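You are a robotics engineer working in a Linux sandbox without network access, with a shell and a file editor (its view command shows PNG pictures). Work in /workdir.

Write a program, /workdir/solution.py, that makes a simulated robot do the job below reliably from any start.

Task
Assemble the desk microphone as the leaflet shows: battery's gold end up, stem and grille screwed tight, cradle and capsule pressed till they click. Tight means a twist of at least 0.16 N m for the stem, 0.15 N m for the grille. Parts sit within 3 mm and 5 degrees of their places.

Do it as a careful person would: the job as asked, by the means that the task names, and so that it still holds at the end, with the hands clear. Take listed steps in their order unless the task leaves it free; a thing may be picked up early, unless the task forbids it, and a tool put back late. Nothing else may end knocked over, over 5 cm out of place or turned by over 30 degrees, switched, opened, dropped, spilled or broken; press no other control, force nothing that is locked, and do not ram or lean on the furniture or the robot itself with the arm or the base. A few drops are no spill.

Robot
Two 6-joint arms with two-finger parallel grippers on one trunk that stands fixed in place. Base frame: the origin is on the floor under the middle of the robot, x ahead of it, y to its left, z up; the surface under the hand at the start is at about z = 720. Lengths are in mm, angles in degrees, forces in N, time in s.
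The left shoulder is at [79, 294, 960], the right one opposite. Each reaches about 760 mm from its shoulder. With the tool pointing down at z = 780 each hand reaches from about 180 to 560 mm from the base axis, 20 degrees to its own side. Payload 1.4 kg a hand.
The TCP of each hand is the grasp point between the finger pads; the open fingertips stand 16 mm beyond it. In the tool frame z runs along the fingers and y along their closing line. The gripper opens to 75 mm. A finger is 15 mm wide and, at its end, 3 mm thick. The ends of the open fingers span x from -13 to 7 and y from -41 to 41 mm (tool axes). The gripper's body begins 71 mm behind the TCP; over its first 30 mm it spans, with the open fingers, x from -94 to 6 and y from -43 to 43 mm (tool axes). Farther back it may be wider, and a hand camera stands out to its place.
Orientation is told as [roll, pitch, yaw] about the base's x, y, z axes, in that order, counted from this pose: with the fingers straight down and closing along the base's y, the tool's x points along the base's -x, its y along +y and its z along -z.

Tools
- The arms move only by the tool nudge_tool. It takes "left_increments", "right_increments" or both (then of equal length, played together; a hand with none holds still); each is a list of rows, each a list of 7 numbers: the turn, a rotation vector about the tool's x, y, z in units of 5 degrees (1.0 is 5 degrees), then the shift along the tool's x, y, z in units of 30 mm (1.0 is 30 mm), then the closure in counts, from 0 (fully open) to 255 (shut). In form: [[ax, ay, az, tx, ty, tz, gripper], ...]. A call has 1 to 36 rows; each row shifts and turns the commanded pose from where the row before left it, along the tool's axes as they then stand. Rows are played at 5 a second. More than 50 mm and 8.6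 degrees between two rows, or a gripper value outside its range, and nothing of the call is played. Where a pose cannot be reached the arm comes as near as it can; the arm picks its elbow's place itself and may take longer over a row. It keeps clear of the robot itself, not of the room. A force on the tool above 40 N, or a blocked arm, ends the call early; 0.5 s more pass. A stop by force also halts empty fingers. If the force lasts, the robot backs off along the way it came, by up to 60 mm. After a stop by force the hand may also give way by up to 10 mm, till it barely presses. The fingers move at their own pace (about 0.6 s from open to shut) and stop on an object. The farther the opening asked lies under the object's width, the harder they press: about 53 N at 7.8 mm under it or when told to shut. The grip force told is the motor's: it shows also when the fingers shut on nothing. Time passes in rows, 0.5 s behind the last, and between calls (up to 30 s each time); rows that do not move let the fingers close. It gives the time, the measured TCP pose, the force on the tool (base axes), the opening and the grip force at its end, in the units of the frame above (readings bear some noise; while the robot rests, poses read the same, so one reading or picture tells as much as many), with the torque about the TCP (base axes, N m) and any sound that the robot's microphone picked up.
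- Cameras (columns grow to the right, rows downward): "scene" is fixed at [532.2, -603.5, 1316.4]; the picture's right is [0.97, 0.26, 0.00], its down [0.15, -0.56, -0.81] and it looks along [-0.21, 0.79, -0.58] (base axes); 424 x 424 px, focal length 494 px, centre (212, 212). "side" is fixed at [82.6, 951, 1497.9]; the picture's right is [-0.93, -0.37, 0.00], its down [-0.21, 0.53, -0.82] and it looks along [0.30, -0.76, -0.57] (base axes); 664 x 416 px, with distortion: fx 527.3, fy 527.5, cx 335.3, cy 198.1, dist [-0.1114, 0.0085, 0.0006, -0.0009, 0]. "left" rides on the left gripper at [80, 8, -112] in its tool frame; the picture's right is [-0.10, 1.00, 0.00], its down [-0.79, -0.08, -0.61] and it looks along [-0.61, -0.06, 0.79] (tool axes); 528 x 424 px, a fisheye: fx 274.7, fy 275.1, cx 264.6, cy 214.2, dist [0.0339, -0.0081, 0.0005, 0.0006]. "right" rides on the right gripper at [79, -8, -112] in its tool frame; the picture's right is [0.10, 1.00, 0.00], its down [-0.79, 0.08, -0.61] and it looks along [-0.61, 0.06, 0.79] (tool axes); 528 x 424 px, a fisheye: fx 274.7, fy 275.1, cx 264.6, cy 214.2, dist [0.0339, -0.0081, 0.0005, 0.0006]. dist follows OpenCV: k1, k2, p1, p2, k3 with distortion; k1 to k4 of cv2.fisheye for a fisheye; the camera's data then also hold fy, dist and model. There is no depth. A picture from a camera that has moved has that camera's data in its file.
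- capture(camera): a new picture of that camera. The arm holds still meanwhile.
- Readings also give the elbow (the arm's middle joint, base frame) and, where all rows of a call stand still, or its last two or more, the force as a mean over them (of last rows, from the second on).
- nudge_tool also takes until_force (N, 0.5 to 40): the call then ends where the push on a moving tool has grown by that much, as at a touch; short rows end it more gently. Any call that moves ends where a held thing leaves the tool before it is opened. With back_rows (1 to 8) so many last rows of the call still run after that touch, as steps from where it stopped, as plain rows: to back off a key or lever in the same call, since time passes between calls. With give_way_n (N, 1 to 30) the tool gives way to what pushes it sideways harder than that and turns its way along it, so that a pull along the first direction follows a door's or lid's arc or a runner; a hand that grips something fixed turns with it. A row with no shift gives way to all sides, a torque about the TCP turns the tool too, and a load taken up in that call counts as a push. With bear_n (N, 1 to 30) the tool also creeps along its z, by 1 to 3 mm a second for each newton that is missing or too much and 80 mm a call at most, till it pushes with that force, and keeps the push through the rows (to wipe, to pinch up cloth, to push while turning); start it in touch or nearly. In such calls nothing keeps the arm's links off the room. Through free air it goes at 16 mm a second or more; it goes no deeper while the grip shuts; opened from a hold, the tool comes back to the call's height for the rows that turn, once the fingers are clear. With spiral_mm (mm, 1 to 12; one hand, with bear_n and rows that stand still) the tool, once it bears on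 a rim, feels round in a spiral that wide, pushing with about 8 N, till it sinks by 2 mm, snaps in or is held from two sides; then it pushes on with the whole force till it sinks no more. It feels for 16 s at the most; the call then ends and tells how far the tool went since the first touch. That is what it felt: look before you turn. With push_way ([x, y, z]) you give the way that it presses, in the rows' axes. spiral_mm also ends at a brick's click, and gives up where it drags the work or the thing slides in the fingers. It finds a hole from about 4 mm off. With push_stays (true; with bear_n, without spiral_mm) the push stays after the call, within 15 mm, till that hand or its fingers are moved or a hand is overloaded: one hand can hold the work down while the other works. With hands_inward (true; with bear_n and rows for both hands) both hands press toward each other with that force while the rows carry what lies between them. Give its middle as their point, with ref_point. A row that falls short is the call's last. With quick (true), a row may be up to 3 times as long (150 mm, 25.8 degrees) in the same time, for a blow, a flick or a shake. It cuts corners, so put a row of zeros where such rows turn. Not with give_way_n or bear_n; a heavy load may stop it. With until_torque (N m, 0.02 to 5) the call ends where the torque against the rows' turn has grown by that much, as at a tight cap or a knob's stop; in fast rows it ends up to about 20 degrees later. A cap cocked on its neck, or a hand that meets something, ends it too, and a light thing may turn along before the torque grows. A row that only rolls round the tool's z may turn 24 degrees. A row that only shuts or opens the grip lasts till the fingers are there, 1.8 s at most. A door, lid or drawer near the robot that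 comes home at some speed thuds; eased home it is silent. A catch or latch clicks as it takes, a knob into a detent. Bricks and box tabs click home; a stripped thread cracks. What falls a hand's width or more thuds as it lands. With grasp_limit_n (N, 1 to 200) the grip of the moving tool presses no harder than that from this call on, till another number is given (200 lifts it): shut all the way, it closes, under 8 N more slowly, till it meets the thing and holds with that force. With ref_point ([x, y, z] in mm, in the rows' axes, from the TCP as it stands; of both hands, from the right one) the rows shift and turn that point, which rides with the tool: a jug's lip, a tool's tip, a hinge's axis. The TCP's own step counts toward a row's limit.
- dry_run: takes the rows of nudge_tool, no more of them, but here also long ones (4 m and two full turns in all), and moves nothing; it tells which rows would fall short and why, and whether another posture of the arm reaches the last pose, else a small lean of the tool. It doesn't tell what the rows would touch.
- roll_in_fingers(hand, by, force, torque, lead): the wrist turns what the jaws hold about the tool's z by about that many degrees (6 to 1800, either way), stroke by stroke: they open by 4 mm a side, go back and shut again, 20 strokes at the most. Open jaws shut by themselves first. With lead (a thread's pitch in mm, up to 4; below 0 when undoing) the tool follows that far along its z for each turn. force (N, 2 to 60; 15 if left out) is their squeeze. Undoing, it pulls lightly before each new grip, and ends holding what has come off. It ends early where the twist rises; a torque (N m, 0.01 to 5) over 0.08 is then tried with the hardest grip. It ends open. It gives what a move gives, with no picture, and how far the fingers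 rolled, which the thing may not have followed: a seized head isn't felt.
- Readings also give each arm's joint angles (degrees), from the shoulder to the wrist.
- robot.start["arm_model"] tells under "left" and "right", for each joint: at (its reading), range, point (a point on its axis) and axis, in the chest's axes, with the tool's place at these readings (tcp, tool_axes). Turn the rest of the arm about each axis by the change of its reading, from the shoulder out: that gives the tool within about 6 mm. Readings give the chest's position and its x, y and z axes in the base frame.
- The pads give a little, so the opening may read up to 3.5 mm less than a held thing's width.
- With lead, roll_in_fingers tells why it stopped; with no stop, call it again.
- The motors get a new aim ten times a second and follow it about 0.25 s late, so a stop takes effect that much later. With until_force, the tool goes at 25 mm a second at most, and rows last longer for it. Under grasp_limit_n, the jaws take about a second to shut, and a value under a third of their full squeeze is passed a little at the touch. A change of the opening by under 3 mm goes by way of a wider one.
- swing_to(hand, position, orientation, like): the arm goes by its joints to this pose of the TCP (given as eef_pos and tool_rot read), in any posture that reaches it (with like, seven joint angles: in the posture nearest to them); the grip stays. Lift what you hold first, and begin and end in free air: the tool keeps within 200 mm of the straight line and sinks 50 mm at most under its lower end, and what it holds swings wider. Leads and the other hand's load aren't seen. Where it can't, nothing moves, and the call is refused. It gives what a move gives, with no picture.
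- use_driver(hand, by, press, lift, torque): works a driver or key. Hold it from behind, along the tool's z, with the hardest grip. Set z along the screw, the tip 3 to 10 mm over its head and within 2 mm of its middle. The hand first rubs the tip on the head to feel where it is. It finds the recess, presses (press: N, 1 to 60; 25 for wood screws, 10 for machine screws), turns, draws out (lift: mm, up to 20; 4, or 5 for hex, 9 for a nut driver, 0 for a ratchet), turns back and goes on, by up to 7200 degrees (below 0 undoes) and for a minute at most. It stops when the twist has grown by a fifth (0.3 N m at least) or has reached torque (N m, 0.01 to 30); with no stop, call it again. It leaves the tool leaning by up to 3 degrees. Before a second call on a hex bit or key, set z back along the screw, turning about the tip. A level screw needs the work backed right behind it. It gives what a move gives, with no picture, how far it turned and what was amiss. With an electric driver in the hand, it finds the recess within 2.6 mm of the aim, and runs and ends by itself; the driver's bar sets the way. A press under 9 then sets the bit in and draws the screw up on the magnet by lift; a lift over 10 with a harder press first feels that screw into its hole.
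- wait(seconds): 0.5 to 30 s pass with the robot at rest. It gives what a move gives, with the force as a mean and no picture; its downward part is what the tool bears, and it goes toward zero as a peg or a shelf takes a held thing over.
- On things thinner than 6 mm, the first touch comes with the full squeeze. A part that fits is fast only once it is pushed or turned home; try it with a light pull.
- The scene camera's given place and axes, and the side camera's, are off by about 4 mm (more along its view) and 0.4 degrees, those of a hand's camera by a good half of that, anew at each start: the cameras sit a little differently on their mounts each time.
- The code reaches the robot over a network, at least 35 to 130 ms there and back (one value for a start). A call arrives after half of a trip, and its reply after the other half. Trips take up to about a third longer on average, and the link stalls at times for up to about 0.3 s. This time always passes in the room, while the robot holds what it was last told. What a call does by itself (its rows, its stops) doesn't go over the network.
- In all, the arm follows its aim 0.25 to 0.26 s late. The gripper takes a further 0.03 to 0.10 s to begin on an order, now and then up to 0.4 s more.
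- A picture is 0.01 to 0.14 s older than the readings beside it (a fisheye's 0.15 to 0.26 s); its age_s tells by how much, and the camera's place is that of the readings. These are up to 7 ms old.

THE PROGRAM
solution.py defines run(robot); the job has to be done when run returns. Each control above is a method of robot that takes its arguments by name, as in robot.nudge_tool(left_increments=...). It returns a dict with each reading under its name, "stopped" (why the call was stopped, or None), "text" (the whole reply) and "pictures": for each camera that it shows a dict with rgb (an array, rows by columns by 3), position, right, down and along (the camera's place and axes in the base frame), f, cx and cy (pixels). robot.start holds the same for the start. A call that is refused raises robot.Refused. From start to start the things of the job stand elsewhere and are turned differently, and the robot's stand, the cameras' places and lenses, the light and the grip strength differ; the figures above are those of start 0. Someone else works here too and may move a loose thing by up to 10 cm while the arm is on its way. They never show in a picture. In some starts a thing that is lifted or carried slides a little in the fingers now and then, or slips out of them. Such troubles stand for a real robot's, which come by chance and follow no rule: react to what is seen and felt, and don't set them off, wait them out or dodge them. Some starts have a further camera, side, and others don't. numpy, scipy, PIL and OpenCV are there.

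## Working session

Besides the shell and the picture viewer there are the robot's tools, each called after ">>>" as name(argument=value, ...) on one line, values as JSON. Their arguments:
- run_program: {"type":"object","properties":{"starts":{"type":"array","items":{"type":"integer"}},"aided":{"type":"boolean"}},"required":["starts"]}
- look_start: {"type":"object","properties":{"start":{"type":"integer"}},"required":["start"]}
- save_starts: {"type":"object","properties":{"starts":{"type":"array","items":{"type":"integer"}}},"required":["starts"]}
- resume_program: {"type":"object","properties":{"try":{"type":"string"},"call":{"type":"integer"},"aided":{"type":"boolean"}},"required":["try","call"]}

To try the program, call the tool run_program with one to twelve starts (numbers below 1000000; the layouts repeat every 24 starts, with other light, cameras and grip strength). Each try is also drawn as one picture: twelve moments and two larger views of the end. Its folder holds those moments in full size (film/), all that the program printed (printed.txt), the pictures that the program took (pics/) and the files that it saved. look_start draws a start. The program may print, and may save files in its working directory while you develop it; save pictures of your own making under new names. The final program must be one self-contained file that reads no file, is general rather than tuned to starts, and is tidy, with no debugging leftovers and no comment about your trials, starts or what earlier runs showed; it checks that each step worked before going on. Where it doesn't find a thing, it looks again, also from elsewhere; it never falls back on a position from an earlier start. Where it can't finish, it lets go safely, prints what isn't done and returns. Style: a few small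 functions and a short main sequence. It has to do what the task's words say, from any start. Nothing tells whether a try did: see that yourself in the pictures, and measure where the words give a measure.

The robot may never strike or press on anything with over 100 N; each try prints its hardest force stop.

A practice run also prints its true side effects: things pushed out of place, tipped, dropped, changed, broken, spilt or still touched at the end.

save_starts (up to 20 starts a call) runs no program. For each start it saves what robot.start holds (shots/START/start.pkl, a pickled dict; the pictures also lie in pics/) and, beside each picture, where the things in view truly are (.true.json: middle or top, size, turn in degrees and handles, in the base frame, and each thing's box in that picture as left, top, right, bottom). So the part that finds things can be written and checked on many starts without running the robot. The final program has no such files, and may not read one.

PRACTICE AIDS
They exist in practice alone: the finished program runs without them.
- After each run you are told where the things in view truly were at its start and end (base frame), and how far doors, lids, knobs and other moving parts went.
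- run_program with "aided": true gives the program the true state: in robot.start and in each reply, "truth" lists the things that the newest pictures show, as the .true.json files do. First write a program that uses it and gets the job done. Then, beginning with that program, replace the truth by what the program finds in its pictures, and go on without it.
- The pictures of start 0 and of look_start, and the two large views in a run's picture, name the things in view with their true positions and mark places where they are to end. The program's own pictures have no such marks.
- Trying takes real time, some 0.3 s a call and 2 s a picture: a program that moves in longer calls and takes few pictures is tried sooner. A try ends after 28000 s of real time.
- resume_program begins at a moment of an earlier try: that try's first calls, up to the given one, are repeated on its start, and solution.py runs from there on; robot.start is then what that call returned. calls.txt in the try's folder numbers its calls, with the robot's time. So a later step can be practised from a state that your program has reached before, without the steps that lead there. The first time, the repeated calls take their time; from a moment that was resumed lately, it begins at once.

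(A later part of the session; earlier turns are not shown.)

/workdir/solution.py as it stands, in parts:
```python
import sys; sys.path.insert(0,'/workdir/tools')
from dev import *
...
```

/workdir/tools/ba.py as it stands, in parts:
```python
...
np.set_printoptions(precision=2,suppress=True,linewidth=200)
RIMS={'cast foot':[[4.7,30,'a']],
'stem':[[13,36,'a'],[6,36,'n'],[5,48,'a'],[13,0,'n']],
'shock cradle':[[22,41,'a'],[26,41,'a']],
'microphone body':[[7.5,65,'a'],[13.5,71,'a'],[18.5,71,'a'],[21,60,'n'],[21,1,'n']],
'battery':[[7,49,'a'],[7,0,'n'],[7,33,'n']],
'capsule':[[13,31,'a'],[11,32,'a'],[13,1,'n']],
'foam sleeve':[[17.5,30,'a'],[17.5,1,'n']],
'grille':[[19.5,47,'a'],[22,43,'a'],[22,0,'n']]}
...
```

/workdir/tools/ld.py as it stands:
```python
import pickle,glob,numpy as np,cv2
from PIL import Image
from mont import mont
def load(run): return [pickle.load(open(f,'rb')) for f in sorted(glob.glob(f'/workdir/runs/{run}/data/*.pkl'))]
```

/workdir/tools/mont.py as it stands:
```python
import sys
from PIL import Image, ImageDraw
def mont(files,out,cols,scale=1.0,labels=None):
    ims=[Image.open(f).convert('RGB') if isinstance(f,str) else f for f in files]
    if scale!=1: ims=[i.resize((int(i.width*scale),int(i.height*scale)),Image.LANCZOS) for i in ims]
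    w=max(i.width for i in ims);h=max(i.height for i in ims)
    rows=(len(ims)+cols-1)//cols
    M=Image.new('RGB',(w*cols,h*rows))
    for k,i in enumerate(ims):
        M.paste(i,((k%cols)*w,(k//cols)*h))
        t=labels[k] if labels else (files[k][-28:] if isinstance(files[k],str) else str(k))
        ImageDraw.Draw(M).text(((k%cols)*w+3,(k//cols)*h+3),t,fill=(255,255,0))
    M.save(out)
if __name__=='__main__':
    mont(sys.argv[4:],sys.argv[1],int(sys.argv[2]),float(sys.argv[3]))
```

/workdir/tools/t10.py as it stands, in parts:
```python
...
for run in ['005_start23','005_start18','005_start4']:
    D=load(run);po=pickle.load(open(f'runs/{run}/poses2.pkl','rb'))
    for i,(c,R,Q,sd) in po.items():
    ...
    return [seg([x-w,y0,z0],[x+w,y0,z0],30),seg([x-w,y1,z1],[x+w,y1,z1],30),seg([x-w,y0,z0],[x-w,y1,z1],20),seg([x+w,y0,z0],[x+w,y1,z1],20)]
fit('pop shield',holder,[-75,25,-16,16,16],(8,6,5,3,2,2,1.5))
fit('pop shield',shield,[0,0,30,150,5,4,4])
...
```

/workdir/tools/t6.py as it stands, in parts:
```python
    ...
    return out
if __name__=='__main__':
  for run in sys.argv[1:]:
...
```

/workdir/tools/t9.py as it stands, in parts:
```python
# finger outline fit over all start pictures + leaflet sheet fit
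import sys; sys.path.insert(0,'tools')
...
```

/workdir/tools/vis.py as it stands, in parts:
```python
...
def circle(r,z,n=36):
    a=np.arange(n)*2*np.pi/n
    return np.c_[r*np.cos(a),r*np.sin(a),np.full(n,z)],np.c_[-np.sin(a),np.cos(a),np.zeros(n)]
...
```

View /workdir/view/a.png

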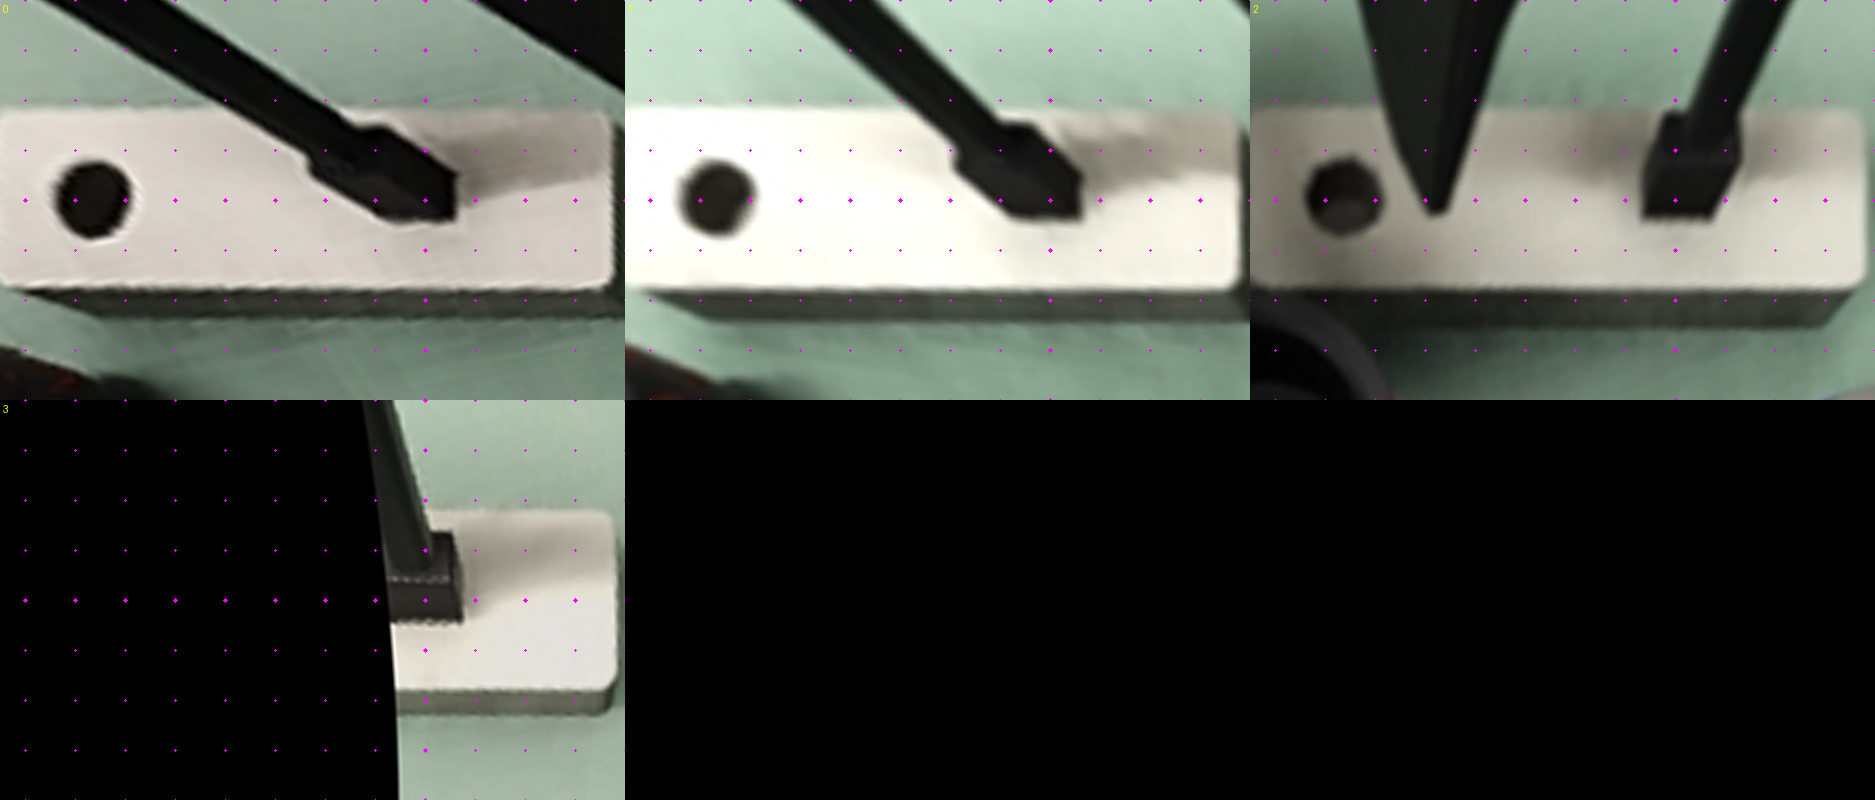

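```bash
mkdir -p /workdir/src && cd /workdir && cat > src/a_geom.py <<'E'
"""Assembles the desk microphone with two light arms and their hand cameras.

Lengths are in mm, angles in degrees, poses are 4x4 matrices in the base frame.
The arms' readings are some degrees off, so every picture is matched against edge models of the
parts, and a Kalman filter estimates the parts' poses and each arm's errors together.
"""
import itertools

import cv2
import numpy as np
from scipy.spatial import ConvexHull
from scipy.spatial.transform import Rotation

TABLE_Z = 720.0
X, Y, Z = np.eye(3)
RANDOM = np.random.default_rng(0)


class Trouble(Exception):
    """A step did not work."""


# ---------------------------------------------------------------------------------- poses

def frame(shift=(0, 0, 0), turn=(0, 0, 0)):
    """Pose(s) from shift(s) and rotation vector(s)."""
    shift, turn = np.broadcast_arrays(np.asarray(shift, float), np.asarray(turn, float))
    pose = np.zeros(shift.shape[:-1] + (4, 4))
    rotation = Rotation.from_rotvec(np.radians(turn).reshape(-1, 3))
    pose[..., :3, :3] = rotation.as_matrix().reshape(shift.shape + (3,))
    pose[..., :3, 3], pose[..., 3, 3] = shift, 1
    return pose


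def spin(axis, angle):
    return frame(turn=np.multiply.outer(angle, axis))


def turn_of(pose):
    return Rotation.from_matrix(pose[..., :3, :3]).as_rotvec(degrees=True)


def carry(pose, points):
    """Points (n, 3) given in the frame of pose(s), in the frame that those are given in."""
    return points @ np.swapaxes(pose[..., :3, :3], -1, -2) + pose[..., None, :3, 3]


def inv(pose):
    return np.linalg.inv(pose)


def norm(vectors):
    return np.linalg.norm(vectors, axis=-1)


def adjoint(pose):
    """Maps a small shift and turn along a pose's own axes to the same about the base's origin."""
    axes = pose[:3, :3]
    lever = np.radians(np.cross(pose[:3, 3], axes.T).T)
    return np.block([[axes, lever], [np.zeros((3, 3)), axes]])


def between(start, end, shares):
    """Poses on the straight way from start to end."""
    shares = np.asarray(shares, float)[:, None]
    poses = start @ frame(turn=shares * turn_of(inv(start) @ end))
    poses[:, :3, 3] += shares * (end[:3, 3] - start[:3, 3])
    return poses


def raised(pose, height):
    return frame(np.multiply.outer(height, Z)) @ pose


# --------------------------------------------------------------------------------- shapes

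def ring(radius, z, centre=(0, 0), count=32):
    angles = np.linspace(0, 2 * np.pi, count, endpoint=False)
    return np.c_[radius * np.cos(angles) + centre[0], radius * np.sin(angles) + centre[1],
                 np.full(count, z)]


def lathe(*profile, centre=(0, 0)):
    return np.vstack([ring(radius, z, centre) for radius, z in profile])


def oblong(x0, x1, y0, y1, z, corner=0.0):
    """A level rectangle with rounded corners."""
    arc = ring(corner, z, count=16) if corner else np.tile([0.0, 0, z], (16, 1))
    centres = [(x1 - corner, y1 - corner), (x0 + corner, y1 - corner),
               (x0 + corner, y0 + corner), (x1 - corner, y0 + corner)]
    return np.array([arc[(4 * k + j) % 16] + [*centres[k], 0] for k in range(4) for j in range(5)])


def box(x0, x1, y0, y1, z0, z1):
    return np.array(list(itertools.product((x0, x1), (y0, y1), (z0, z1))), float)


def along(start, end, spacing):
    """Rows of (point, direction) along a line."""
    length = norm(end - start)
    count = max(1, round(length / spacing))
    return [[*(start + (end - start) * (k + 0.5) / count), *((end - start) / length)]
            for k in range(count) if length > 0.1]


class Shape:
    """Convex solids, and closed lines on them that show as edges."""

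    def __init__(self, solids, lines=(), sunk=(), spacing=3.0, outlined=True):
        self.solids = [np.array(solid, float) for solid in solids]
        self.planes, edges = [], []
        for solid in self.solids:
            hull = ConvexHull(solid)
            self.planes.append(np.unique(hull.equations.round(3), axis=0))
            for face, k in itertools.product(range(len(hull.simplices) * outlined), range(3)):
                other = hull.neighbors[face, k]
                sides = hull.equations[[face, other], :3]
                if other > face and sides[0] @ sides[1] < 0.9999:
                    ends = solid[np.delete(hull.simplices[face], k)]
                    edges += [[*row, *sides.ravel(), 1.5] for row in along(*ends, spacing)]
        for depth, group in ((1.5, lines), (10, sunk)):
            for line in map(np.array, group):
                for ends in zip(line, np.roll(line, -1, axis=0)[:len(line) - (len(line) == 2)]):
                    edges += [[*row, *Z, *-Z, depth] for row in along(*ends, spacing)]
        self.edges = np.array(edges).reshape(-1, 13)
        self.height = max(solid[:, 2].max() for solid in self.solids)

    def edges_from(self, eye):
        """Points, directions and depths below the surface of the lines and the outline."""
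        view = eye - self.edges[:, :3]
        one, other = ((view * self.edges[:, k:k + 3]).sum(1) for k in (6, 9))
        edges = self.edges[one * other < 0]
        return edges[:, :3], edges[:, 3:6], edges[:, 12]

    def hides(self, points, eye, depths, grown):
        """Whether the solids, grown by so much, stand between the eye and the points."""
        view = eye - points
        starts = points + view * (depths / norm(view))[:, None]
        hidden = np.zeros(len(points), bool)
        for planes in self.planes:
            rate = view @ planes[:, :3].T + 1e-9
            crossing = (grown - planes[:, 3] - starts @ planes[:, :3].T) / rate
            enter = np.where(rate < 0, crossing, 0).max(1).clip(0)
            hidden |= enter < np.where(rate > 0, crossing, 1).min(1).clip(None, 1)
        return hidden

    def distance(self, points):
        """A lower bound on the points' distance from the solids."""
        result = np.full(points.shape[:-1], np.inf)
        for solid, planes in zip(self.solids, self.planes):
            gap = norm(np.maximum(0, np.maximum(solid.min(0) - points, points - solid.max(0))))
            near = gap < 40
            faces = (points[near] @ planes[:, :3].T + planes[:, 3]).max(-1)
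            gap[near] = np.where(faces > 0, np.maximum(faces, gap[near]), faces)
            result = np.minimum(result, gap)
        return result


def finger(side):
    """A finger in the tool's frame, with its pad in the plane y = 0."""
    tip = [(-8, 0, 15.4), (5.3, 0, 15.4), (5.4, 2.1, 15.4), (-8, 2.1, 15.4)]
    waist = [(-29, 0, -16.7), (7.6, 0, -16.7), (7.6, 6.1, -16.7), (-29, 6.1, -16.7)]
    root = [(-52, 0, -50), (7.9, 0, -50), (7.9, 19.8, -50), (-52, 19.8, -50)]
    lines = [[(-7.7, 0, 13.9), (-39.4, 0, -32)], [(5.44, 2.2, 14.24), (7.61, 6.12, -16.7)],
             [(7.61, 6.12, -16.7), (7.88, 19.79, -49.9)], [(-5.9, 0.23, 15), (-0.9, 0.35, 15.36)]]
    solids = [tip + waist, waist + root, box(-94, 11, 0, 23, -72, -50)]
    return Shape([np.array(solid) * (1, side, 1) for solid in solids],
                 [np.array(line) * (1, side, 1) for line in lines], outlined=False)


STUD, SOCKET, PLATE = 11.5, -46.5, 17.5       # on the foot: two places along its y, and its top
SHEET = np.array([(-210.4, -60.3, 4.7), (210.4, -60.3, 4.7), (210.4, 17.2, 295), (-210.4, 17.2, 295)])
DISC = [carry(frame((0, 0, 146), (90, 0, 0)), ring(30, z)) for z in (-3.8, 3.8)]
SHAPES = {
    "foot": Shape([np.vstack([oblong(-w, w, -w - 11.6, w + 11.6, z, 12)
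                              for w, z in ((51, 0), (52, 1.5), (52, 15.8), (50.5, PLATE))]),
                   lathe((4.8, PLATE), (4.8, 29), (4, 30), centre=(0, STUD))],
                  [oblong(-6.6, 6.6, SOCKET - 4.6, SOCKET + 4.6, PLATE)], spacing=5),
    "stem": Shape([lathe((13, 0), (13, 35.3), (12.4, 36)), lathe((5.9, 36), (5.9, 46.8), (4.8, 48))],
                  [ring(12.5, 36), ring(4.8, 48, count=12)]),
    "cradle": Shape([lathe((25, 0), (26.7, 5), (26.7, 40.7))], [ring(22.1, 41), ring(26.7, 40.7)]),
    "body": Shape([lathe((20, 0), (20.9, 1.3), (20.9, 59), (19.5, 61)), lathe((18.5, 61), (18.5, 70.9))],
                  [ring(13.65, 70.8), ring(18.4, 70.9)], sunk=[ring(7.5, 64, count=16)]),
    "battery": Shape([lathe((6.9, 0.4), (6.9, 48.7))], [ring(6.75, 48.7, count=16), ring(6.95, 33.6, count=16)]),
    "capsule": Shape([lathe((12.9, 0), (12.9, 30), (11, 32))], [ring(10.5, 32.1)]),
    "sleeve": Shape([lathe((17.4, 0), (17.4, 29.2), (15, 32))], [ring(17.4, 29.2)]),
    "grille": Shape([lathe((22, 0), (22, 43.4), (19, 47))], [ring(19, 47), ring(21.9, 43.4)]),
    "shield": Shape([box(-6, 6, -4, 4, 0, 24), box(-3.3, 3.3, -3.3, 3.3, 24, 117), np.vstack(DISC)],
                    spacing=4),
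    "holder": Shape([np.vstack([oblong(-86, 38, -18, 18, z, 4) for z in (0, 16.2)])],
                    [oblong(-86, 38, -18, 18, 16.2, 4), ring(7.5, 16.2, (-66, 0), 16)], spacing=6),
    "leaflet": Shape([np.vstack([SHEET, oblong(-210, 210, -60, 60, 0)])], [SHEET], spacing=12,
                     outlined=False),
}
FINGERS = {side: finger(side) for side in (-1, 1)}
PALM = Shape([box(-94, 8, -45, 45, -101, -58)], outlined=False)
E
cat > src/b_vision.py <<'E'


# ------------------------------------------------------------------------------- pictures

class Picture:
    """A hand camera's fisheye picture, prepared for finding edges."""

    def __init__(self, data):
        self.data = data
        self.rgb = cv2.GaussianBlur(data["rgb"].astype(np.float32) / 255, (0, 0), 0.6)
        self.size = np.array(self.rgb.shape[1::-1])
        self.slopes = [cv2.Sobel(self.rgb, cv2.CV_32F, *order, ksize=1) / 2 for order in ((1, 0), (0, 1))]
        gain = 1 / (0.25 + cv2.blur(self.rgb.max(2), (9, 9)))
        across = [norm(self.slopes[0] * np.float32(np.cos(a)) + self.slopes[1] * np.float32(np.sin(a))) * gain
                  for a in np.arange(8) * np.pi / 8]
        clear = [np.maximum(across[k] - across[k - 4], 0) for k in range(8)]
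        self.edginess = np.array([cv2.GaussianBlur(c / (c + 0.03), (0, 0), 0.7) for c in clear])

    def project(self, points):
        """Pixels of points in the camera's frame."""
        data = self.data
        radius = norm(points[..., :2]) + 1e-9
        angle = np.arctan2(radius, points[..., 2])
        scale = angle * np.polyval([*data["dist"][::-1], 1], np.minimum(angle, 1.4) ** 2) / radius
        return points[..., :2] * scale[..., None] * (data["f"], data["fy"]) + (data["cx"] - 0.5, data["cy"] - 0.5)

    def shows(self, pixels):
        offset = np.abs(pixels - self.size / 2)
        return (offset < self.size / 2 - 4).all(-1) & (norm(offset) < 0.55 * self.size[0])

    def at(self, layers, layer, pixels):
        column, row = np.moveaxis(np.rint(pixels).clip(0, self.size - 1).astype(int), -1, 0)
        return layers[layer, row, column]

    def edge_score(self, pixels, normals):
        """How clearly the picture has an edge across each normal (0 to 1)."""
        bins = np.rint(np.arctan2(normals[..., 1], normals[..., 0]) * 8 / np.pi).astype(int) % 8
        return self.at(self.edginess, bins, pixels)

    def nearest_edges(self, pixels, normals, reach):
        """How far along each normal the best edge lies, and how much to trust it."""
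        steps = np.arange(-reach - 1, reach + 1.1, 0.5)
        probes = (pixels[:, None] + steps[:, None] * normals[:, None]).astype(np.float32)
        dx, dy = (cv2.remap(slope, probes, None, cv2.INTER_LINEAR) for slope in self.slopes)
        nx, ny = normals.T[..., None, None]
        across, lengthwise = norm(dx * nx + dy * ny), norm(dy * nx - dx * ny)
        mid = across[:, 2:-2]
        peak = (mid >= across[:, 1:-3]) & (mid > across[:, 3:-1]) & (mid > 1.5 * lengthwise[:, 2:-2])
        best = (peak * np.sqrt(mid) * np.exp(-0.5 * (steps[2:-2] / reach) ** 2)).argmax(1) + 2
        before, top, after = (across[np.arange(len(best)), best + k] for k in (-2, 0, 2))
        offsets = steps[best] + (0.5 * (before - after) / (before - 2 * top + after - 1e-9)).clip(-0.5, 0.5)
        return offsets, peak.any(1) * ((top - 0.008) / 0.04).clip(0, 1)


# --------------------------------------------------------------------------------- filter

class Filter:
    """The joint covariance of all that is estimated."""

    def __init__(self):
        self.covariance, self.members = np.zeros((0, 0)), []

    def add(self, member, spread):
        count = len(self.covariance)
        self.covariance = np.pad(self.covariance, (0, len(spread)))
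        self.members.append(member)
        index = np.arange(count, count + len(spread))
        self.loosen(index, spread)
        return index

    def loosen(self, index, spread, forget=False):
        if forget:
            self.covariance[index] = self.covariance[:, index] = 0
        self.covariance[index, index] += np.square(spread)

    def nudge(self, step):
        for member in self.members:
            member.nudge(step[member.index])

    def gain(self, rows):
        spread = self.covariance @ rows.T
        return np.linalg.solve(rows @ spread + np.eye(len(rows)), spread.T).T


class Body:
    """Something rigid whose pose is estimated, on its parent (None: the room)."""

    def __init__(self, name, shape, estimate):
        self.name, self.shape, self.estimate = name, shape, estimate
        self.parent, self.local, self.known, self.missed = None, np.eye(4), False, 0
        self.index = estimate.add(self, np.zeros(6))

    @property
    def pose(self):
        return self.parent.pose @ self.local if self.parent else self.local

    def put(self, parent, local, spread):
        self.parent, self.local, self.known, self.missed = parent, local, True, 0
        self.estimate.loosen(self.index, spread, forget=True)

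    def loosen(self, spread):
        self.estimate.loosen(self.index, spread)

    def nudge(self, step):
        self.local = self.local @ frame(step[:3], step[3:])

    def motion(self):
        """How the body moves with each estimated value."""
        motion = self.parent.motion() if self.parent else np.zeros((6, len(self.estimate.covariance)))
        motion[:, self.index] += adjoint(self.pose)
        return motion


class Sighting:
    """A body's visible edges in one picture."""

    def __init__(self, body, camera, picture, others):
        self.body, self.camera, self.picture = body, camera, picture
        view = inv(camera.pose) @ body.pose
        points, directions, depths = body.shape.edges_from(inv(view)[:3, 3])
        keep = picture.shows(picture.project(carry(view, points)))
        total = len(points)
        for other in others:
            points, directions, depths = points[keep], directions[keep], depths[keep]
            there = inv(other.pose)
            grown = 2.0 if other.name == "hand" and body.name != "hand" else -0.6
            keep = ~other.shape.hides(carry(there @ body.pose, points), (there @ camera.pose)[:3, 3], depths, grown)
        self.points, self.directions = points[keep], directions[keep]
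        self.share, self.quality = keep.sum() / max(total, 1), 0.0

    def linearise(self):
        """Pixels, edge normals, the pixels' change with the body's pose, and that pose's change
        with each estimated value."""
        view, project = inv(self.camera.pose) @ self.body.pose, self.picture.project
        pixels = project(carry(view, self.points))
        ahead = project(carry(view, self.points + 0.1 * self.directions)) - pixels
        normals = ahead[:, ::-1] * (1, -1) / (norm(ahead)[:, None] + 1e-12)
        steps = 0.01 * np.eye(6)
        change = (project(carry(view @ frame(steps[:, :3], steps[:, 3:]), self.points)) - pixels) / 0.01
        motion = adjoint(inv(self.body.pose)) @ (self.body.motion() - self.camera.motion())
        return pixels, normals, change, motion

    def search(self, covariance):
        """The best fitting among the body's likely poses, as a step, and its edge score."""
        pixels, normals, change, motion = self.linearise()
        values, vectors = np.linalg.eigh(motion @ covariance @ motion.T)
        root = vectors * np.sqrt(values.clip(0))
        change = np.tensordot(root.T, change, 1)
        blur = np.sqrt((change ** 2).sum((0, 2)).mean())
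        best = np.zeros(6)
        for width, count in ((1.6, int(np.clip(40 * blur ** 2, 100, 5000))), (3 / max(blur, 3), 300), (1 / max(blur, 2), 200)):
            tries = best + np.vstack([np.zeros(6), RANDOM.normal(0, width, (count, 6))])
            scores = self.picture.edge_score(pixels + np.tensordot(tries, change, 1), normals).mean(1)
            winner = np.argmax(scores - 0.003 * (tries ** 2).sum(1))
            best = tries[winner]
        return root @ best, scores[winner]

    def equations(self, reach, step=np.zeros(6)):
        """Six weighted equations on the estimated values, from the edges near the body's."""
        pixels, normals, change, motion = self.linearise()
        slopes = (change * normals).sum(-1).T
        offsets, trust = self.picture.nearest_edges(pixels + np.tensordot(step, change, 1), normals, reach)
        self.quality = np.mean(trust.clip(0, 0.3) / 0.3 * (abs(offsets) < 0.8))
        weights = trust / (1 + (3 * offsets / reach) ** 2) ** 2
        weights = np.sqrt(weights / (1 + weights.sum() / 30)) / 0.35
        basis, triangle = np.linalg.qr(slopes * weights[:, None])
        return triangle @ motion, basis.T @ (weights * (offsets + slopes @ step))


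def absorb(estimate, camera, picture, bodies):
    """Corrects the estimate by a picture. Returns the sightings of what should show in it."""
    prior, moved, seen, sightings = estimate.covariance.copy(), 0, [], {}
    for body in bodies:
        if not len(body.shape.edges):
            continue
        others = [] if body.name == "hand" else bodies
        sighting = Sighting(body, camera, picture, others)
        if len(sighting.points) < 14:
            continue
        sightings[body] = sighting
        step, sighting.score = sighting.search(estimate.covariance)
        rows, misses = sighting.equations(2, step)
        if sighting.score > 0.2 and sighting.quality > 0.3:
            gain = estimate.gain(rows)
            estimate.nudge(gain @ misses)
            estimate.covariance -= gain @ rows @ estimate.covariance
            moved = moved + gain @ misses
            seen.append(sighting)
    if seen:
        estimate.covariance = prior
        for reach in (2.5, 2, 1.5, 1.5):
            rows, misses = map(np.concatenate, zip(*(sighting.equations(reach) for sighting in seen)))
            gain = estimate.gain(rows)
            step = gain @ (misses + rows @ moved) - moved
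            estimate.nudge(step)
            moved = moved + step
        posterior = prior - gain @ rows @ prior
        estimate.covariance = (posterior + posterior.T) / 2
    for sighting in sightings.values():
        sighting.seen = sighting in seen
    return sightings
E
cat > src/c_arm.py <<'E'


# ----------------------------------------------------------------------------------- arms

DOWN = spin(Y, 180)                           # the tool pointing down, closing along y
AXES = np.array([Z, Y, Y, Y, X, Z])
LINKS = np.array([(0, 0, 0), (20, 0, 0), (0, 0, 264), (245, 0, 60), (0, 0, -74), (0, 0, 0)], float)
FLANGE = frame((-44, 0, -166.3)) @ DOWN
LIMITS = np.array([(-140, 140), (-88, 118), (-76, 85), (-178, -2), (-88, 88), (-118, 118)], float)


def joint_frames(joints):
    """The frames of the six joints and the tool, from the arm's mount."""
    frames, pose = [], np.eye(4)
    for link, axis, angle in zip(LINKS, AXES, np.moveaxis(joints, -1, 0)):
        pose = pose @ frame(link, np.multiply.outer(angle, axis))
        frames.append(pose)
    return np.stack(frames + [pose @ FLANGE], axis=-3)


def joints_for(tool):
    """Joint angles for tool pose(s) given from the arm's mount; out of reach, the elbow's is -90."""
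    wrist = tool @ inv(FLANGE)
    x, y, z = np.moveaxis(wrist[..., :3, 3], -1, 0)
    swivel = np.degrees(np.arctan2(y, x))
    m = spin(Z, -swivel) @ wrist
    pitch = np.arctan2(m[..., 0, 2], m[..., 2, 2])
    out = np.hypot(x, y) - LINKS[1, 0] - LINKS[4, 2] * np.sin(pitch)
    up = z - LINKS[4, 2] * np.cos(pitch)
    upper, fore = norm(LINKS[2:4])
    cosine = (out ** 2 + up ** 2 - upper ** 2 - fore ** 2) / (2 * upper * fore)
    bend = np.arccos(cosine.clip(-1, 1))
    shoulder = np.arctan2(out, up) - np.arctan2(fore * np.sin(bend), upper + fore * np.cos(bend))
    elbow = np.where(cosine < 1, bend - np.arctan2(LINKS[3, 0], LINKS[3, 2]), -np.pi / 2)
    angles = [shoulder, elbow, pitch - shoulder - elbow, np.arcsin(-m[..., 1, 2].clip(-1, 1)),
              np.arctan2(m[..., 1, 0], m[..., 1, 1])]
    return np.stack([swivel, *map(np.degrees, angles)], axis=-1)


def sag_levers(joints):
    """The lever (m) of the hand's weight about each joint."""
    frames = joint_frames(joints)
    hand = carry(frames[..., 6, :, :], np.array([(-44.0, 0, -125)]))
    axes = (frames[..., :6, :3, :3] @ AXES[..., None])[..., 0]
    return (np.cross(hand - frames[..., :6, :3, 3], -Z) * axes).sum(-1) / 1000


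class Kinematics:
    """An arm's estimated errors: joint offsets, sag, play and the shift of its mount."""

    OFFSETS, SAG, PLAY, SHIFT = slice(0, 6), slice(6, 12), slice(12, 18), slice(18, 21)
    PLAY_SPREAD = np.array([0.15, 0.05, 0.1, 0.25, 0.25, 0.2])

    def __init__(self, side, estimate, start):
        self.side, self.estimate = side, estimate
        swivel, shoulder = np.array(start["arm_model"][side]["point"][:2]) + start["chest position"]
        self.mount = np.array([*swivel[:2], shoulder[2]])
        self.errors = np.zeros(21)
        self.errors[self.SAG] = 0, 1, 2, 8, 8, 0
        self.index = estimate.add(self, np.r_[1, 1, 1, 3, 2, 2.5, 0, 1, 2, 6, 6, 0, self.PLAY_SPREAD, 10, 6, 6])
        self.take(start)

    def take(self, reading):
        axes = Rotation.from_euler("xyz", reading[f"{self.side}_tool_rot"], degrees=True)
        self.read = frame(reading[f"{self.side}_eef_pos"], axes.as_rotvec(degrees=True)) @ DOWN
        self.joints = joints_for(frame(-self.mount) @ self.read)
        self.levers = sag_levers(self.joints)
        self.nudge(0)

    def bends(self, levers):
        return self.errors[self.OFFSETS] + self.errors[self.SAG] * levers + self.errors[self.PLAY]

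    def nudge(self, step):
        self.errors += step
        self.base = frame(self.mount + self.errors[self.SHIFT])
        self.frames = self.base @ joint_frames(self.joints + self.bends(self.levers))
        self.pose = self.frames[6]

    def motion(self):
        turns = np.array([adjoint(pose)[:, 3:] @ axis for pose, axis in zip(self.frames, AXES)]).T
        motion = np.zeros((6, len(self.estimate.covariance)))
        motion[:, self.index] = np.hstack([turns, turns * self.levers, turns, np.eye(6, 3)])
        return motion

    def forget_play(self):
        self.errors[self.PLAY] = 0
        self.estimate.loosen(self.index[self.PLAY], self.PLAY_SPREAD, forget=True)
        self.nudge(0)

    def joints_at(self, poses):
        """What the joints read when the tool truly is at these poses."""
        joints = joints_for(inv(self.base) @ poses)
        return joints - self.bends(sag_levers(joints))

    def reading_at(self, poses):
        return frame(self.mount) @ joint_frames(self.joints_at(poses))[..., 6, :, :]


def camera_pose(data):
    axes = Rotation.from_matrix(np.array([data["right"], data["down"], data["along"]]).T)
    return frame(data["position"], axes.as_rotvec(degrees=True))
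E
cat > tools/build.sh <<'E'
cd /workdir; cat src/[a-z]_*.py > tools/mic.py
E
sh tools/build.sh
cat > tools/replay.py <<'E'
import sys,time; sys.path.insert(0,'/workdir/tools')
from mic import *
from ld import load,mont
import pickle
from PIL import Image
np.set_printoptions(precision=2,suppress=True,linewidth=220)
NAMES={'foot':'cast foot','holder':'pop shield','sleeve':'foam sleeve','body':'microphone body','cradle':'shock cradle','grille':'grille','shield':'pop shield','stem':'stem','capsule':'capsule','battery':'battery','leaflet':'leaflet'}
def true_pose(truth,n):
    t=truth[NAMES[n]];return frame([*t['centre'][:2],724 if n=='shield' else 720],[0,0,t['yaw']])
def show(pic,S,s=2):
    im=cv2.resize(pic.data['rgb'],None,fx=s,fy=s,interpolation=cv2.INTER_CUBIC)
    for b,g in S.items():
        for u in g.linearise()[0]: cv2.circle(im,(int((u[0]+.5)*s*16-8),int((u[1]+.5)*s*16-8)),12,(255,0,255) if g.seen else (255,255,0),-1,cv2.LINE_AA,4)
    return Image.fromarray(im)
if __name__=='__main__':
    run=sys.argv[1];D=load(run);st=pickle.load(open(f"shots/{run.split('start')[1]}/start.pkl",'rb'))
    po=pickle.load(open(f'runs/{run}/poses2.pkl','rb'))
    F=Filter();K={};C={};H={}
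    for h in('left','right'):
        K[h]=Kinematics(h,F,st);C[h]=Body('camera',None,F);C[h].put(K[h],inv(K[h].read)@camera_pose(st['pictures'][h]),[2.3]*3+[.25]*3)
        H[h]=[Body('hand',s,F) for s in (FINGERS[-1],FINGERS[1],PALM)]
        for b,y in zip(H[h],(-37.5,37.5,0)): b.put(K[h],frame([0,y,0]),np.zeros(6))
    B=[Body(n,SHAPES[n],F) for n in NAMES]
    for b in B: b.put(None,true_pose(D[0]['truth'],b.name),[1,1,0,0,0,1*(b.name in('foot','holder','shield','leaflet'))])
    ims=[]
    for i,d in enumerate(D):
        h=d['cam']
        if h not in K: continue
        t=time.time();K[h].take(d['r']);K[h].forget_play();pic=Picture(d['pic']);c0=C[h].pose
        S=absorb(F,C[h],pic,H[h]+B);c=C[h].pose
        print(i,h[0],'%.2fs'%(time.time()-t),'jump',(c-c0)[:3,3],'play',K[h].errors[12:18],'vsBA',c[:3,3]-po[i][0] if i in po else '',' '.join(f"{b.name[:4]}:{g.score:.2f}/{g.quality:.2f}{'' if g.seen else '!'}" for b,g in S.items()) if len(sys.argv)>2 else '')
        ims.append(show(pic,S))
    for h in K: print(h,K[h].errors)
    for b in B: print(b.name,(inv(true_pose(D[0]['truth'],b.name))@b.pose)[:2,3],end=' ')
    mont([ims[k] for k in (0,13,22,-1)],'view/a.png',2)
E
python3 tools/replay.py 005_start23 v
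```

```text
2 r 0.29s jump [ 7.58 -5.14  0.82] play [-0.01  0.    0.    0.01  0.02  0.  ] vsBA [-0.24  0.74  0.45] hand:0.90/0.95 hand:0.59/0.83 foot:0.72/0.96 hold:0.70/0.87 slee:0.82/0.99 body:0.83/0.93 crad:0.81/0.67 shie:0.83/0.82 caps:0.82/0.86 leaf:0.74/0.98
5 r 0.28s jump [-0.9  -1.06 -0.17] play [-0.05 -0.01 -0.    0.02  0.04 -0.1 ] vsBA [ 0.12 -0.31  0.31] hand:0.90/1.00 hand:0.65/0.80 foot:0.77/0.95 hold:0.72/0.94 slee:0.82/1.00 body:0.82/0.93 crad:0.82/0.71 gril:0.68/0.47 shie:0.84/0.77 stem:0.65/0.73 caps:0.80/0.85 batt:0.76/0.90 leaf:0.76/1.00
6 r 0.19s jump [-1.01  1.16  0.03] play [ 0.19 -0.   -0.01  0.02 -0.06  0.14] vsBA [0.46 0.97 0.12] hand:0.86/0.93 hand:0.75/0.84 foot:0.86/1.00 hold:0.69/0.85 body:0.72/0.83 crad:0.84/0.75 shie:0.83/0.77 caps:0.79/0.82 leaf:0.72/0.97
7 r 0.24s jump [-0.39  1.28  0.25] play [ 0.14  0.01 -0.02 -0.09  0.27 -0.  ] vsBA [-0.17 -0.31 -0.31] hand:0.83/0.93 hand:0.88/1.00 foot:0.81/0.98 hold:0.72/0.88 slee:0.82/0.99 body:0.74/0.82 crad:0.80/0.81 gril:0.53/0.69 shie:0.79/0.79 stem:0.56/0.69 caps:0.81/0.98 batt:0.75/0.93 leaf:0.75/1.00
8 r 0.21s jump [-0.35 -0.32 -0.38] play [-0.03  0.04  0.11  0.12 -0.05 -0.11] vsBA [0.12 0.96 0.73] hand:0.73/0.71 hand:0.84/0.95 foot:0.78/0.91 hold:0.80/0.94 slee:0.78/0.87 body:0.74/0.82 crad:0.81/0.77 gril:0.58/0.52 shie:0.81/0.67 caps:0.79/0.92 leaf:0.80/1.00
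11 r 0.19s jump [-0.27  0.34  0.33] play [-0.03 -0.03 -0.09 -0.01  0.22 -0.11] vsBA [ 1.04 -0.65  0.88] hand:0.84/0.93 hand:0.83/0.88 foot:0.84/1.00 slee:0.82/1.00 gril:0.50/0.69 stem:0.50/0.69 caps:0.81/0.92 batt:0.74/0.93 leaf:0.81/1.00
12 r 0.22s jump [ 0.08 -0.13  0.59] play [-0.07 -0.04 -0.07  0.02  0.08 -0.08] vsBA [0.2  0.17 0.5 ] hand:0.89/0.96 hand:0.78/0.87 foot:0.77/0.86 hold:0.66/0.91 slee:0.80/0.94 body:0.75/0.85 crad:0.82/0.88 gril:0.72/0.54 stem:0.75/0.84 caps:0.80/0.79 batt:0.78/0.70 leaf:0.78/0.98
13 r 0.22s jump [-0.57  0.07  0.2 ] play [ 0.04  0.    0.01  0.12  0.03 -0.08] vsBA [0.33 0.76 0.91] hand:0.83/0.95 hand:0.85/0.94 foot:0.76/0.88 hold:0.75/0.92 slee:0.80/1.00 body:0.77/0.85 crad:0.84/0.80 gril:0.63/0.62 shie:0.70/0.58 caps:0.79/0.86 leaf:0.75/1.00
16 r 0.21s jump [-0.45  0.53 -0.47] play [0.1  0.03 0.07 0.04 0.   0.07] vsBA [-0.17  0.53  0.48] hand:0.90/0.93 hand:0.63/0.80 foot:0.80/0.93 hold:0.75/0.93 slee:0.82/1.00 body:0.82/0.96 crad:0.82/0.72 shie:0.80/0.80 caps:0.77/0.76 leaf:0.71/0.98
17 r 0.21s jump [-0.11  0.56 -0.22] play [ 0.05  0.02  0.01 -0.09  0.11 -0.04] vsBA [-0.15  0.46  0.1 ] hand:0.91/1.00 hand:0.88/0.95 foot:0.75/0.90 hold:0.73/0.92 body:0.76/0.88 crad:0.83/0.84 gril:0.74/0.63 shie:0.81/0.80 caps:0.77/0.87 leaf:0.77/0.99
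18 r 0.25s jump [-0.03  0.15 -0.38] play [-0.    0.03  0.06 -0.05  0.07 -0.03] vsBA [0.09 0.33 0.51] hand:0.84/0.91 hand:0.86/0.98 foot:0.79/0.92 hold:0.74/0.95 slee:0.82/0.86 body:0.75/0.90 crad:0.82/0.84 gril:0.46/0.74 shie:0.76/0.80 stem:0.75/0.79 caps:0.79/0.92 batt:0.65/0.89 leaf:0.72/1.00
19 r 0.23s jump [-0.35 -0.05  0.43] play [ 0.04 -0.01 -0.03  0.15 -0.11 -0.03] vsBA [ 0.19 -0.09  0.45] hand:0.79/0.86 hand:0.89/0.93 foot:0.78/0.92 hold:0.73/0.91 slee:0.80/0.88 body:0.77/0.89 crad:0.82/0.81 gril:0.56/0.70 stem:0.72/0.62 caps:0.79/0.92 batt:0.74/0.93 leaf:0.74/1.00
22 r 0.22s jump [-1.84  1.22  0.36] play [ 0.27 -0.01 -0.02  0.09  0.08 -0.11] vsBA [ 1.05 -0.03  0.5 ] hand:0.82/0.79 hand:0.91/0.93 foot:0.80/0.97 hold:0.75/0.97 body:0.76/0.87 crad:0.83/0.87 gril:0.57/0.72 shie:0.81/0.83 caps:0.76/0.79 batt:0.73/0.96 leaf:0.76/1.00
23 r 0.21s jump [0.95 0.35 0.18] play [-0.05  0.   -0.03  0.1  -0.13 -0.02] vsBA [0.14 0.05 0.11] hand:0.82/0.95 hand:0.91/1.00 foot:0.77/0.89 hold:0.76/0.96 body:0.75/0.81 crad:0.80/0.79 gril:0.49/0.69 shie:0.77/0.77 caps:0.75/0.93 batt:0.75/0.94 leaf:0.81/0.94
24 r 0.21s jump [ 0.16 -1.21 -0.1 ] play [-0.14 -0.    0.04  0.   -0.06  0.17] vsBA [-0.79  0.31 -0.23] hand:0.81/0.99 hand:0.76/0.88 foot:0.85/0.77 hold:0.75/0.95 slee:0.79/1.00 body:0.74/0.75 crad:0.75/0.66 gril:0.50/0.72 shie:0.81/0.89 stem:0.70/0.74 batt:0.63/0.75
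25 r 0.18s jump [ 0.4  -1.29  0.06] play [-0.15  0.05  0.08  0.13 -0.24  0.15] vsBA [-0.04 -0.31  0.44] hand:0.74/0.91 hand:0.64/0.88 foot:0.81/0.82 slee:0.76/0.90 gril:0.56/0.84 stem:0.62/0.73 batt:0.67/0.78 leaf:0.83/1.00
26 r 0.20s jump [0.52 0.   0.74] play [-0.06 -0.05 -0.11  0.08  0.1   0.05] vsBA [-0.32 -0.26 -0.05] hand:0.76/0.96 hand:0.85/0.95 foot:0.78/0.87 hold:0.71/0.81 slee:0.81/1.00 body:0.86/1.00 gril:0.45/0.71 shie:0.72/0.59 stem:0.75/0.80 batt:0.74/0.83 leaf:0.71/0.94
27 r 0.15s jump [ 1.29 -0.82 -0.85] play [-0.25  0.04  0.01 -0.21  0.12  0.27] vsBA [0.17 1.93 0.09] hand:0.77/0.95 hand:0.81/0.95 foot:0.83/0.86 slee:0.74/0.45 gril:0.36/0.27! stem:0.42/0.28! batt:0.41/0.34 leaf:0.87/1.00
28 r 0.17s jump [-0.26 -0.7  -0.58] play [-0.05  0.06  0.13  0.02 -0.04  0.02] vsBA [-0.39  0.36  0.33] hand:0.86/1.00 hand:0.82/0.97 foot:0.68/0.61 slee:0.76/0.91 body:0.89/1.00 crad:0.82/0.75 stem:0.66/0.81 batt:0.76/0.92
29 r 0.18s jump [ 1.08 -1.94 -0.38] play [-0.29  0.09  0.17  0.03 -0.31  0.15] vsBA [ 0.33 -0.66  0.28] hand:0.76/0.89 hand:0.50/0.62 foot:0.74/0.73 slee:0.72/0.98 gril:0.65/0.83 shie:0.84/1.00 stem:0.81/0.81 caps:0.78/0.94 batt:0.68/0.82 leaf:0.76/0.95
30 r 0.18s jump [0.54 0.04 1.28] play [-0.04 -0.11 -0.16  0.02  0.23  0.09] vsBA [ 0.68 -0.66 -0.23] hand:0.66/0.83 hand:0.92/1.00 foot:0.74/0.86 hold:0.74/1.00 body:0.79/0.94 gril:0.69/0.71 caps:0.80/0.97 batt:0.85/0.57 leaf:0.73/1.00
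31 r 0.18s jump [ 0.54 -0.57  0.97] play [-0.11 -0.05 -0.11  0.07 -0.24 -0.05] vsBA [-0.1  -0.29  0.06] hand:0.90/1.00 hand:0.84/0.95 foot:0.67/0.66 slee:0.82/0.98 gril:0.49/0.67 stem:0.56/0.78 batt:0.76/0.86 leaf:0.86/1.00
32 l 0.26s jump [4.55 2.29 8.91] play [ 0.01  0.   -0.    0.01  0.01  0.01] vsBA [-0.26  0.33  0.51] hand:0.79/0.86 hand:0.89/0.98 foot:0.74/0.77 hold:0.77/0.94 slee:0.81/1.00 body:0.70/0.81 crad:0.62/0.70 gril:0.53/0.71 shie:0.76/0.79 stem:0.60/0.80 caps:0.72/0.77 batt:0.74/0.91 leaf:0.75/0.94
35 l 0.22s jump [-0.77 -1.18  0.15] play [-0.07  0.01  0.01  0.08  0.14  0.1 ] vsBA [ 0.64 -0.18  0.28] hand:0.85/1.00 hand:0.91/0.95 foot:0.81/0.91 hold:0.72/0.79 slee:0.81/0.92 body:0.62/0.58 crad:0.73/0.60 shie:0.74/0.72 stem:0.58/0.84 caps:0.78/0.83 batt:0.75/0.90 leaf:0.74/0.95
36 l 0.23s jump [-1.07 -0.46 -1.4 ] play [-0.18  0.03  0.06 -0.04 -0.18 -0.11] vsBA [ 0.17  0.97 -0.21] hand:0.92/0.93 hand:0.89/1.00 foot:0.82/0.91 hold:0.73/0.91 slee:0.80/1.00 body:0.74/0.74 crad:0.76/0.81 gril:0.53/0.89 shie:0.79/0.76 caps:0.78/0.81 batt:0.78/0.92 leaf:0.78/0.99
37 l 0.20s jump [ 0.6  -2.16  0.32] play [-0.19 -0.01 -0.07 -0.13 -0.09  0.11] vsBA [-1.51 -0.9  -0.7 ] hand:0.90/0.98 hand:0.91/1.00 foot:0.85/1.00 hold:0.75/0.81 body:0.65/0.53 crad:0.79/0.74 shie:0.61/0.63 caps:0.80/0.80 leaf:0.76/1.00
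40 l 0.25s jump [ 0.58  0.83 -0.25] play [ 0.13  0.02  0.04  0.04 -0.01 -0.05] vsBA [ 0.05  1.06 -0.01] hand:0.93/1.00 hand:0.83/0.87 foot:0.81/0.94 hold:0.73/0.88 slee:0.81/1.00 body:0.77/0.83 crad:0.81/0.80 gril:0.56/0.87 shie:0.83/0.83 stem:0.60/0.85 caps:0.81/0.88 batt:0.77/0.91 leaf:0.73/0.93
41 l 0.18s jump [ 0.19  0.48 -0.97] play [ 0.04  0.04  0.1  -0.01 -0.03 -0.09] vsBA [0.38 0.4  0.37] hand:0.85/0.84 hand:0.91/0.86 foot:0.74/0.83 hold:0.75/0.95 gril:0.56/0.64 shie:0.84/0.85 caps:0.79/0.89 batt:0.72/0.93 leaf:0.75/0.97
44 l 0.19s jump [0.1  0.47 0.12] play [ 0.08  0.02  0.04 -0.01  0.18  0.06] vsBA [-0.42 -0.72  3.9 ] hand:0.82/0.98 hand:0.70/0.69 foot:0.78/0.89 hold:0.80/0.76 slee:0.80/1.00 body:0.67/0.67 crad:0.61/0.50 shie:0.78/0.73 leaf:0.65/0.75
45 l 0.23s jump [ 0.55  1.13 -0.12] play [ 0.16  0.05  0.11  0.11  0.16 -0.05] vsBA [1.45 0.27 0.82] hand:0.72/0.90 hand:0.89/0.98 foot:0.79/0.89 hold:0.66/0.87 slee:0.79/0.95 body:0.61/0.57 gril:0.50/0.70 shie:0.75/0.71 stem:0.60/0.81 caps:0.79/0.87 batt:0.74/0.89 leaf:0.73/1.00
46 l 0.23s jump [ 0.49  0.16 -0.54] play [ 0.01  0.04  0.05 -0.06  0.12 -0.11] vsBA [ 0.04  0.75 -0.67] hand:0.85/0.93 hand:0.67/0.56 foot:0.77/0.92 hold:0.72/0.94 slee:0.81/1.00 body:0.67/0.68 crad:0.68/0.56 gril:0.50/0.79 shie:0.78/0.81 stem:0.51/0.65 caps:0.74/0.85 leaf:0.70/0.92
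47 l 0.23s jump [-0.27  0.28 -0.14] play [0.03 0.05 0.08 0.1  0.07 0.06] vsBA [-0.2   1.05 -0.23] hand:0.84/0.95 hand:0.89/0.91 foot:0.81/0.92 hold:0.70/0.88 slee:0.80/0.99 body:0.69/0.76 crad:0.68/0.77 gril:0.53/0.75 shie:0.76/0.72 stem:0.60/0.82 caps:0.80/0.90 leaf:0.69/0.89
50 l 0.22s jump [-0.17 -0.27 -0.27] play [-0.05  0.01  0.04 -0.03 -0.04  0.02] vsBA [ 1.48  1.23 -0.15] hand:0.80/0.95 hand:0.81/0.81 foot:0.82/0.89 hold:0.74/0.95 slee:0.80/0.98 body:0.74/0.77 crad:0.67/0.85 shie:0.74/0.79 stem:0.58/0.83 caps:0.76/0.82 leaf:0.79/1.00
51 l 0.24s jump [ 0.63  1.75 -0.37] play [ 0.25  0.03  0.1   0.16  0.05 -0.03] vsBA [0.03 0.22 0.15] hand:0.81/0.91 hand:0.92/0.95 foot:0.80/0.83 hold:0.72/0.92 slee:0.81/0.96 body:0.74/0.80 crad:0.83/0.73 gril:0.55/0.87 shie:0.78/0.78 stem:0.62/0.78 caps:0.80/0.95 batt:0.80/0.91 leaf:0.80/0.94
52 l 0.15s jump [ 2.25  2.72 -1.69] play [ 0.38  0.13  0.3   0.05  0.2  -0.16] vsBA [-0.03 -0.26  0.54] hand:0.49/0.47 hand:0.77/0.98 foot:0.80/0.91 slee:0.80/0.99 gril:0.54/0.79 stem:0.64/0.73
53 l 0.20s jump [ 0.12  1.39 -1.12] play [ 0.1   0.08  0.22  0.08 -0.02 -0.11] vsBA [-0.4  -0.08  0.23] hand:0.66/0.82 hand:0.86/0.95 foot:0.81/0.71 hold:0.63/0.75 slee:0.75/0.93 body:0.72/0.76 gril:0.57/0.69 shie:0.63/0.53 stem:0.62/0.70 caps:0.77/0.92 batt:0.53/0.66
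54 l 0.19s jump [0.58 0.1  0.63] play [ 0.08 -0.03 -0.08  0.03 -0.09  0.03] vsBA [ 0.1   1.05 -0.31] hand:0.92/1.00 hand:0.91/0.98 foot:0.77/0.88 hold:0.73/0.94 body:0.71/0.69 crad:0.73/0.63 shie:0.78/0.77 caps:0.79/0.93
55 l 0.18s jump [ 1.51  1.91 -0.48] play [ 0.27  0.1   0.18  0.19  0.16 -0.19] vsBA [-0.39  0.34  0.1 ] hand:0.50/0.51 hand:0.76/0.94 foot:0.81/0.92 slee:0.79/0.96 gril:0.55/0.86 stem:0.48/0.63 caps:0.74/0.67 batt:0.70/0.97 leaf:0.82/1.00
56 l 0.21s jump [ 1.08  1.73 -0.25] play [ 0.26  0.06  0.14  0.18 -0.04 -0.15] vsBA [-1.43 -0.19 -1.05] hand:0.71/0.78 hand:0.86/0.98 foot:0.81/0.65 hold:0.63/0.81 slee:0.80/0.88 body:0.74/0.73 crad:0.83/0.70 gril:0.34/0.51 shie:0.79/0.72 stem:0.50/0.72 leaf:0.75/1.00
left [ 0.23 -0.64 -0.32  3.02  1.14  1.16  0.    2.6   1.97  7.68 10.26  0.    0.26  0.06  0.14  0.18 -0.04 -0.15 10.93 -1.63 -1.93]
right [-0.99 -0.09 -0.63  3.26  1.58  1.07  0.    1.08  0.82  6.39 11.18  0.   -0.1  -0.04 -0.1   0.06 -0.24 -0.06  8.28 -0.01 -5.62]
foot [ 0.34 -0.28] holder [-0.32  0.07] sleeve [-0.19  0.47] body [-0.27  0.14] cradle [-0.5   0.43] grille [-0.38  0.31] shield [-0.07  0.12] stem [-0.01  0.04] capsule [0.32 0.41] battery [ 0.42 -0.02] leaflet [-0.1   0.33] 
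```

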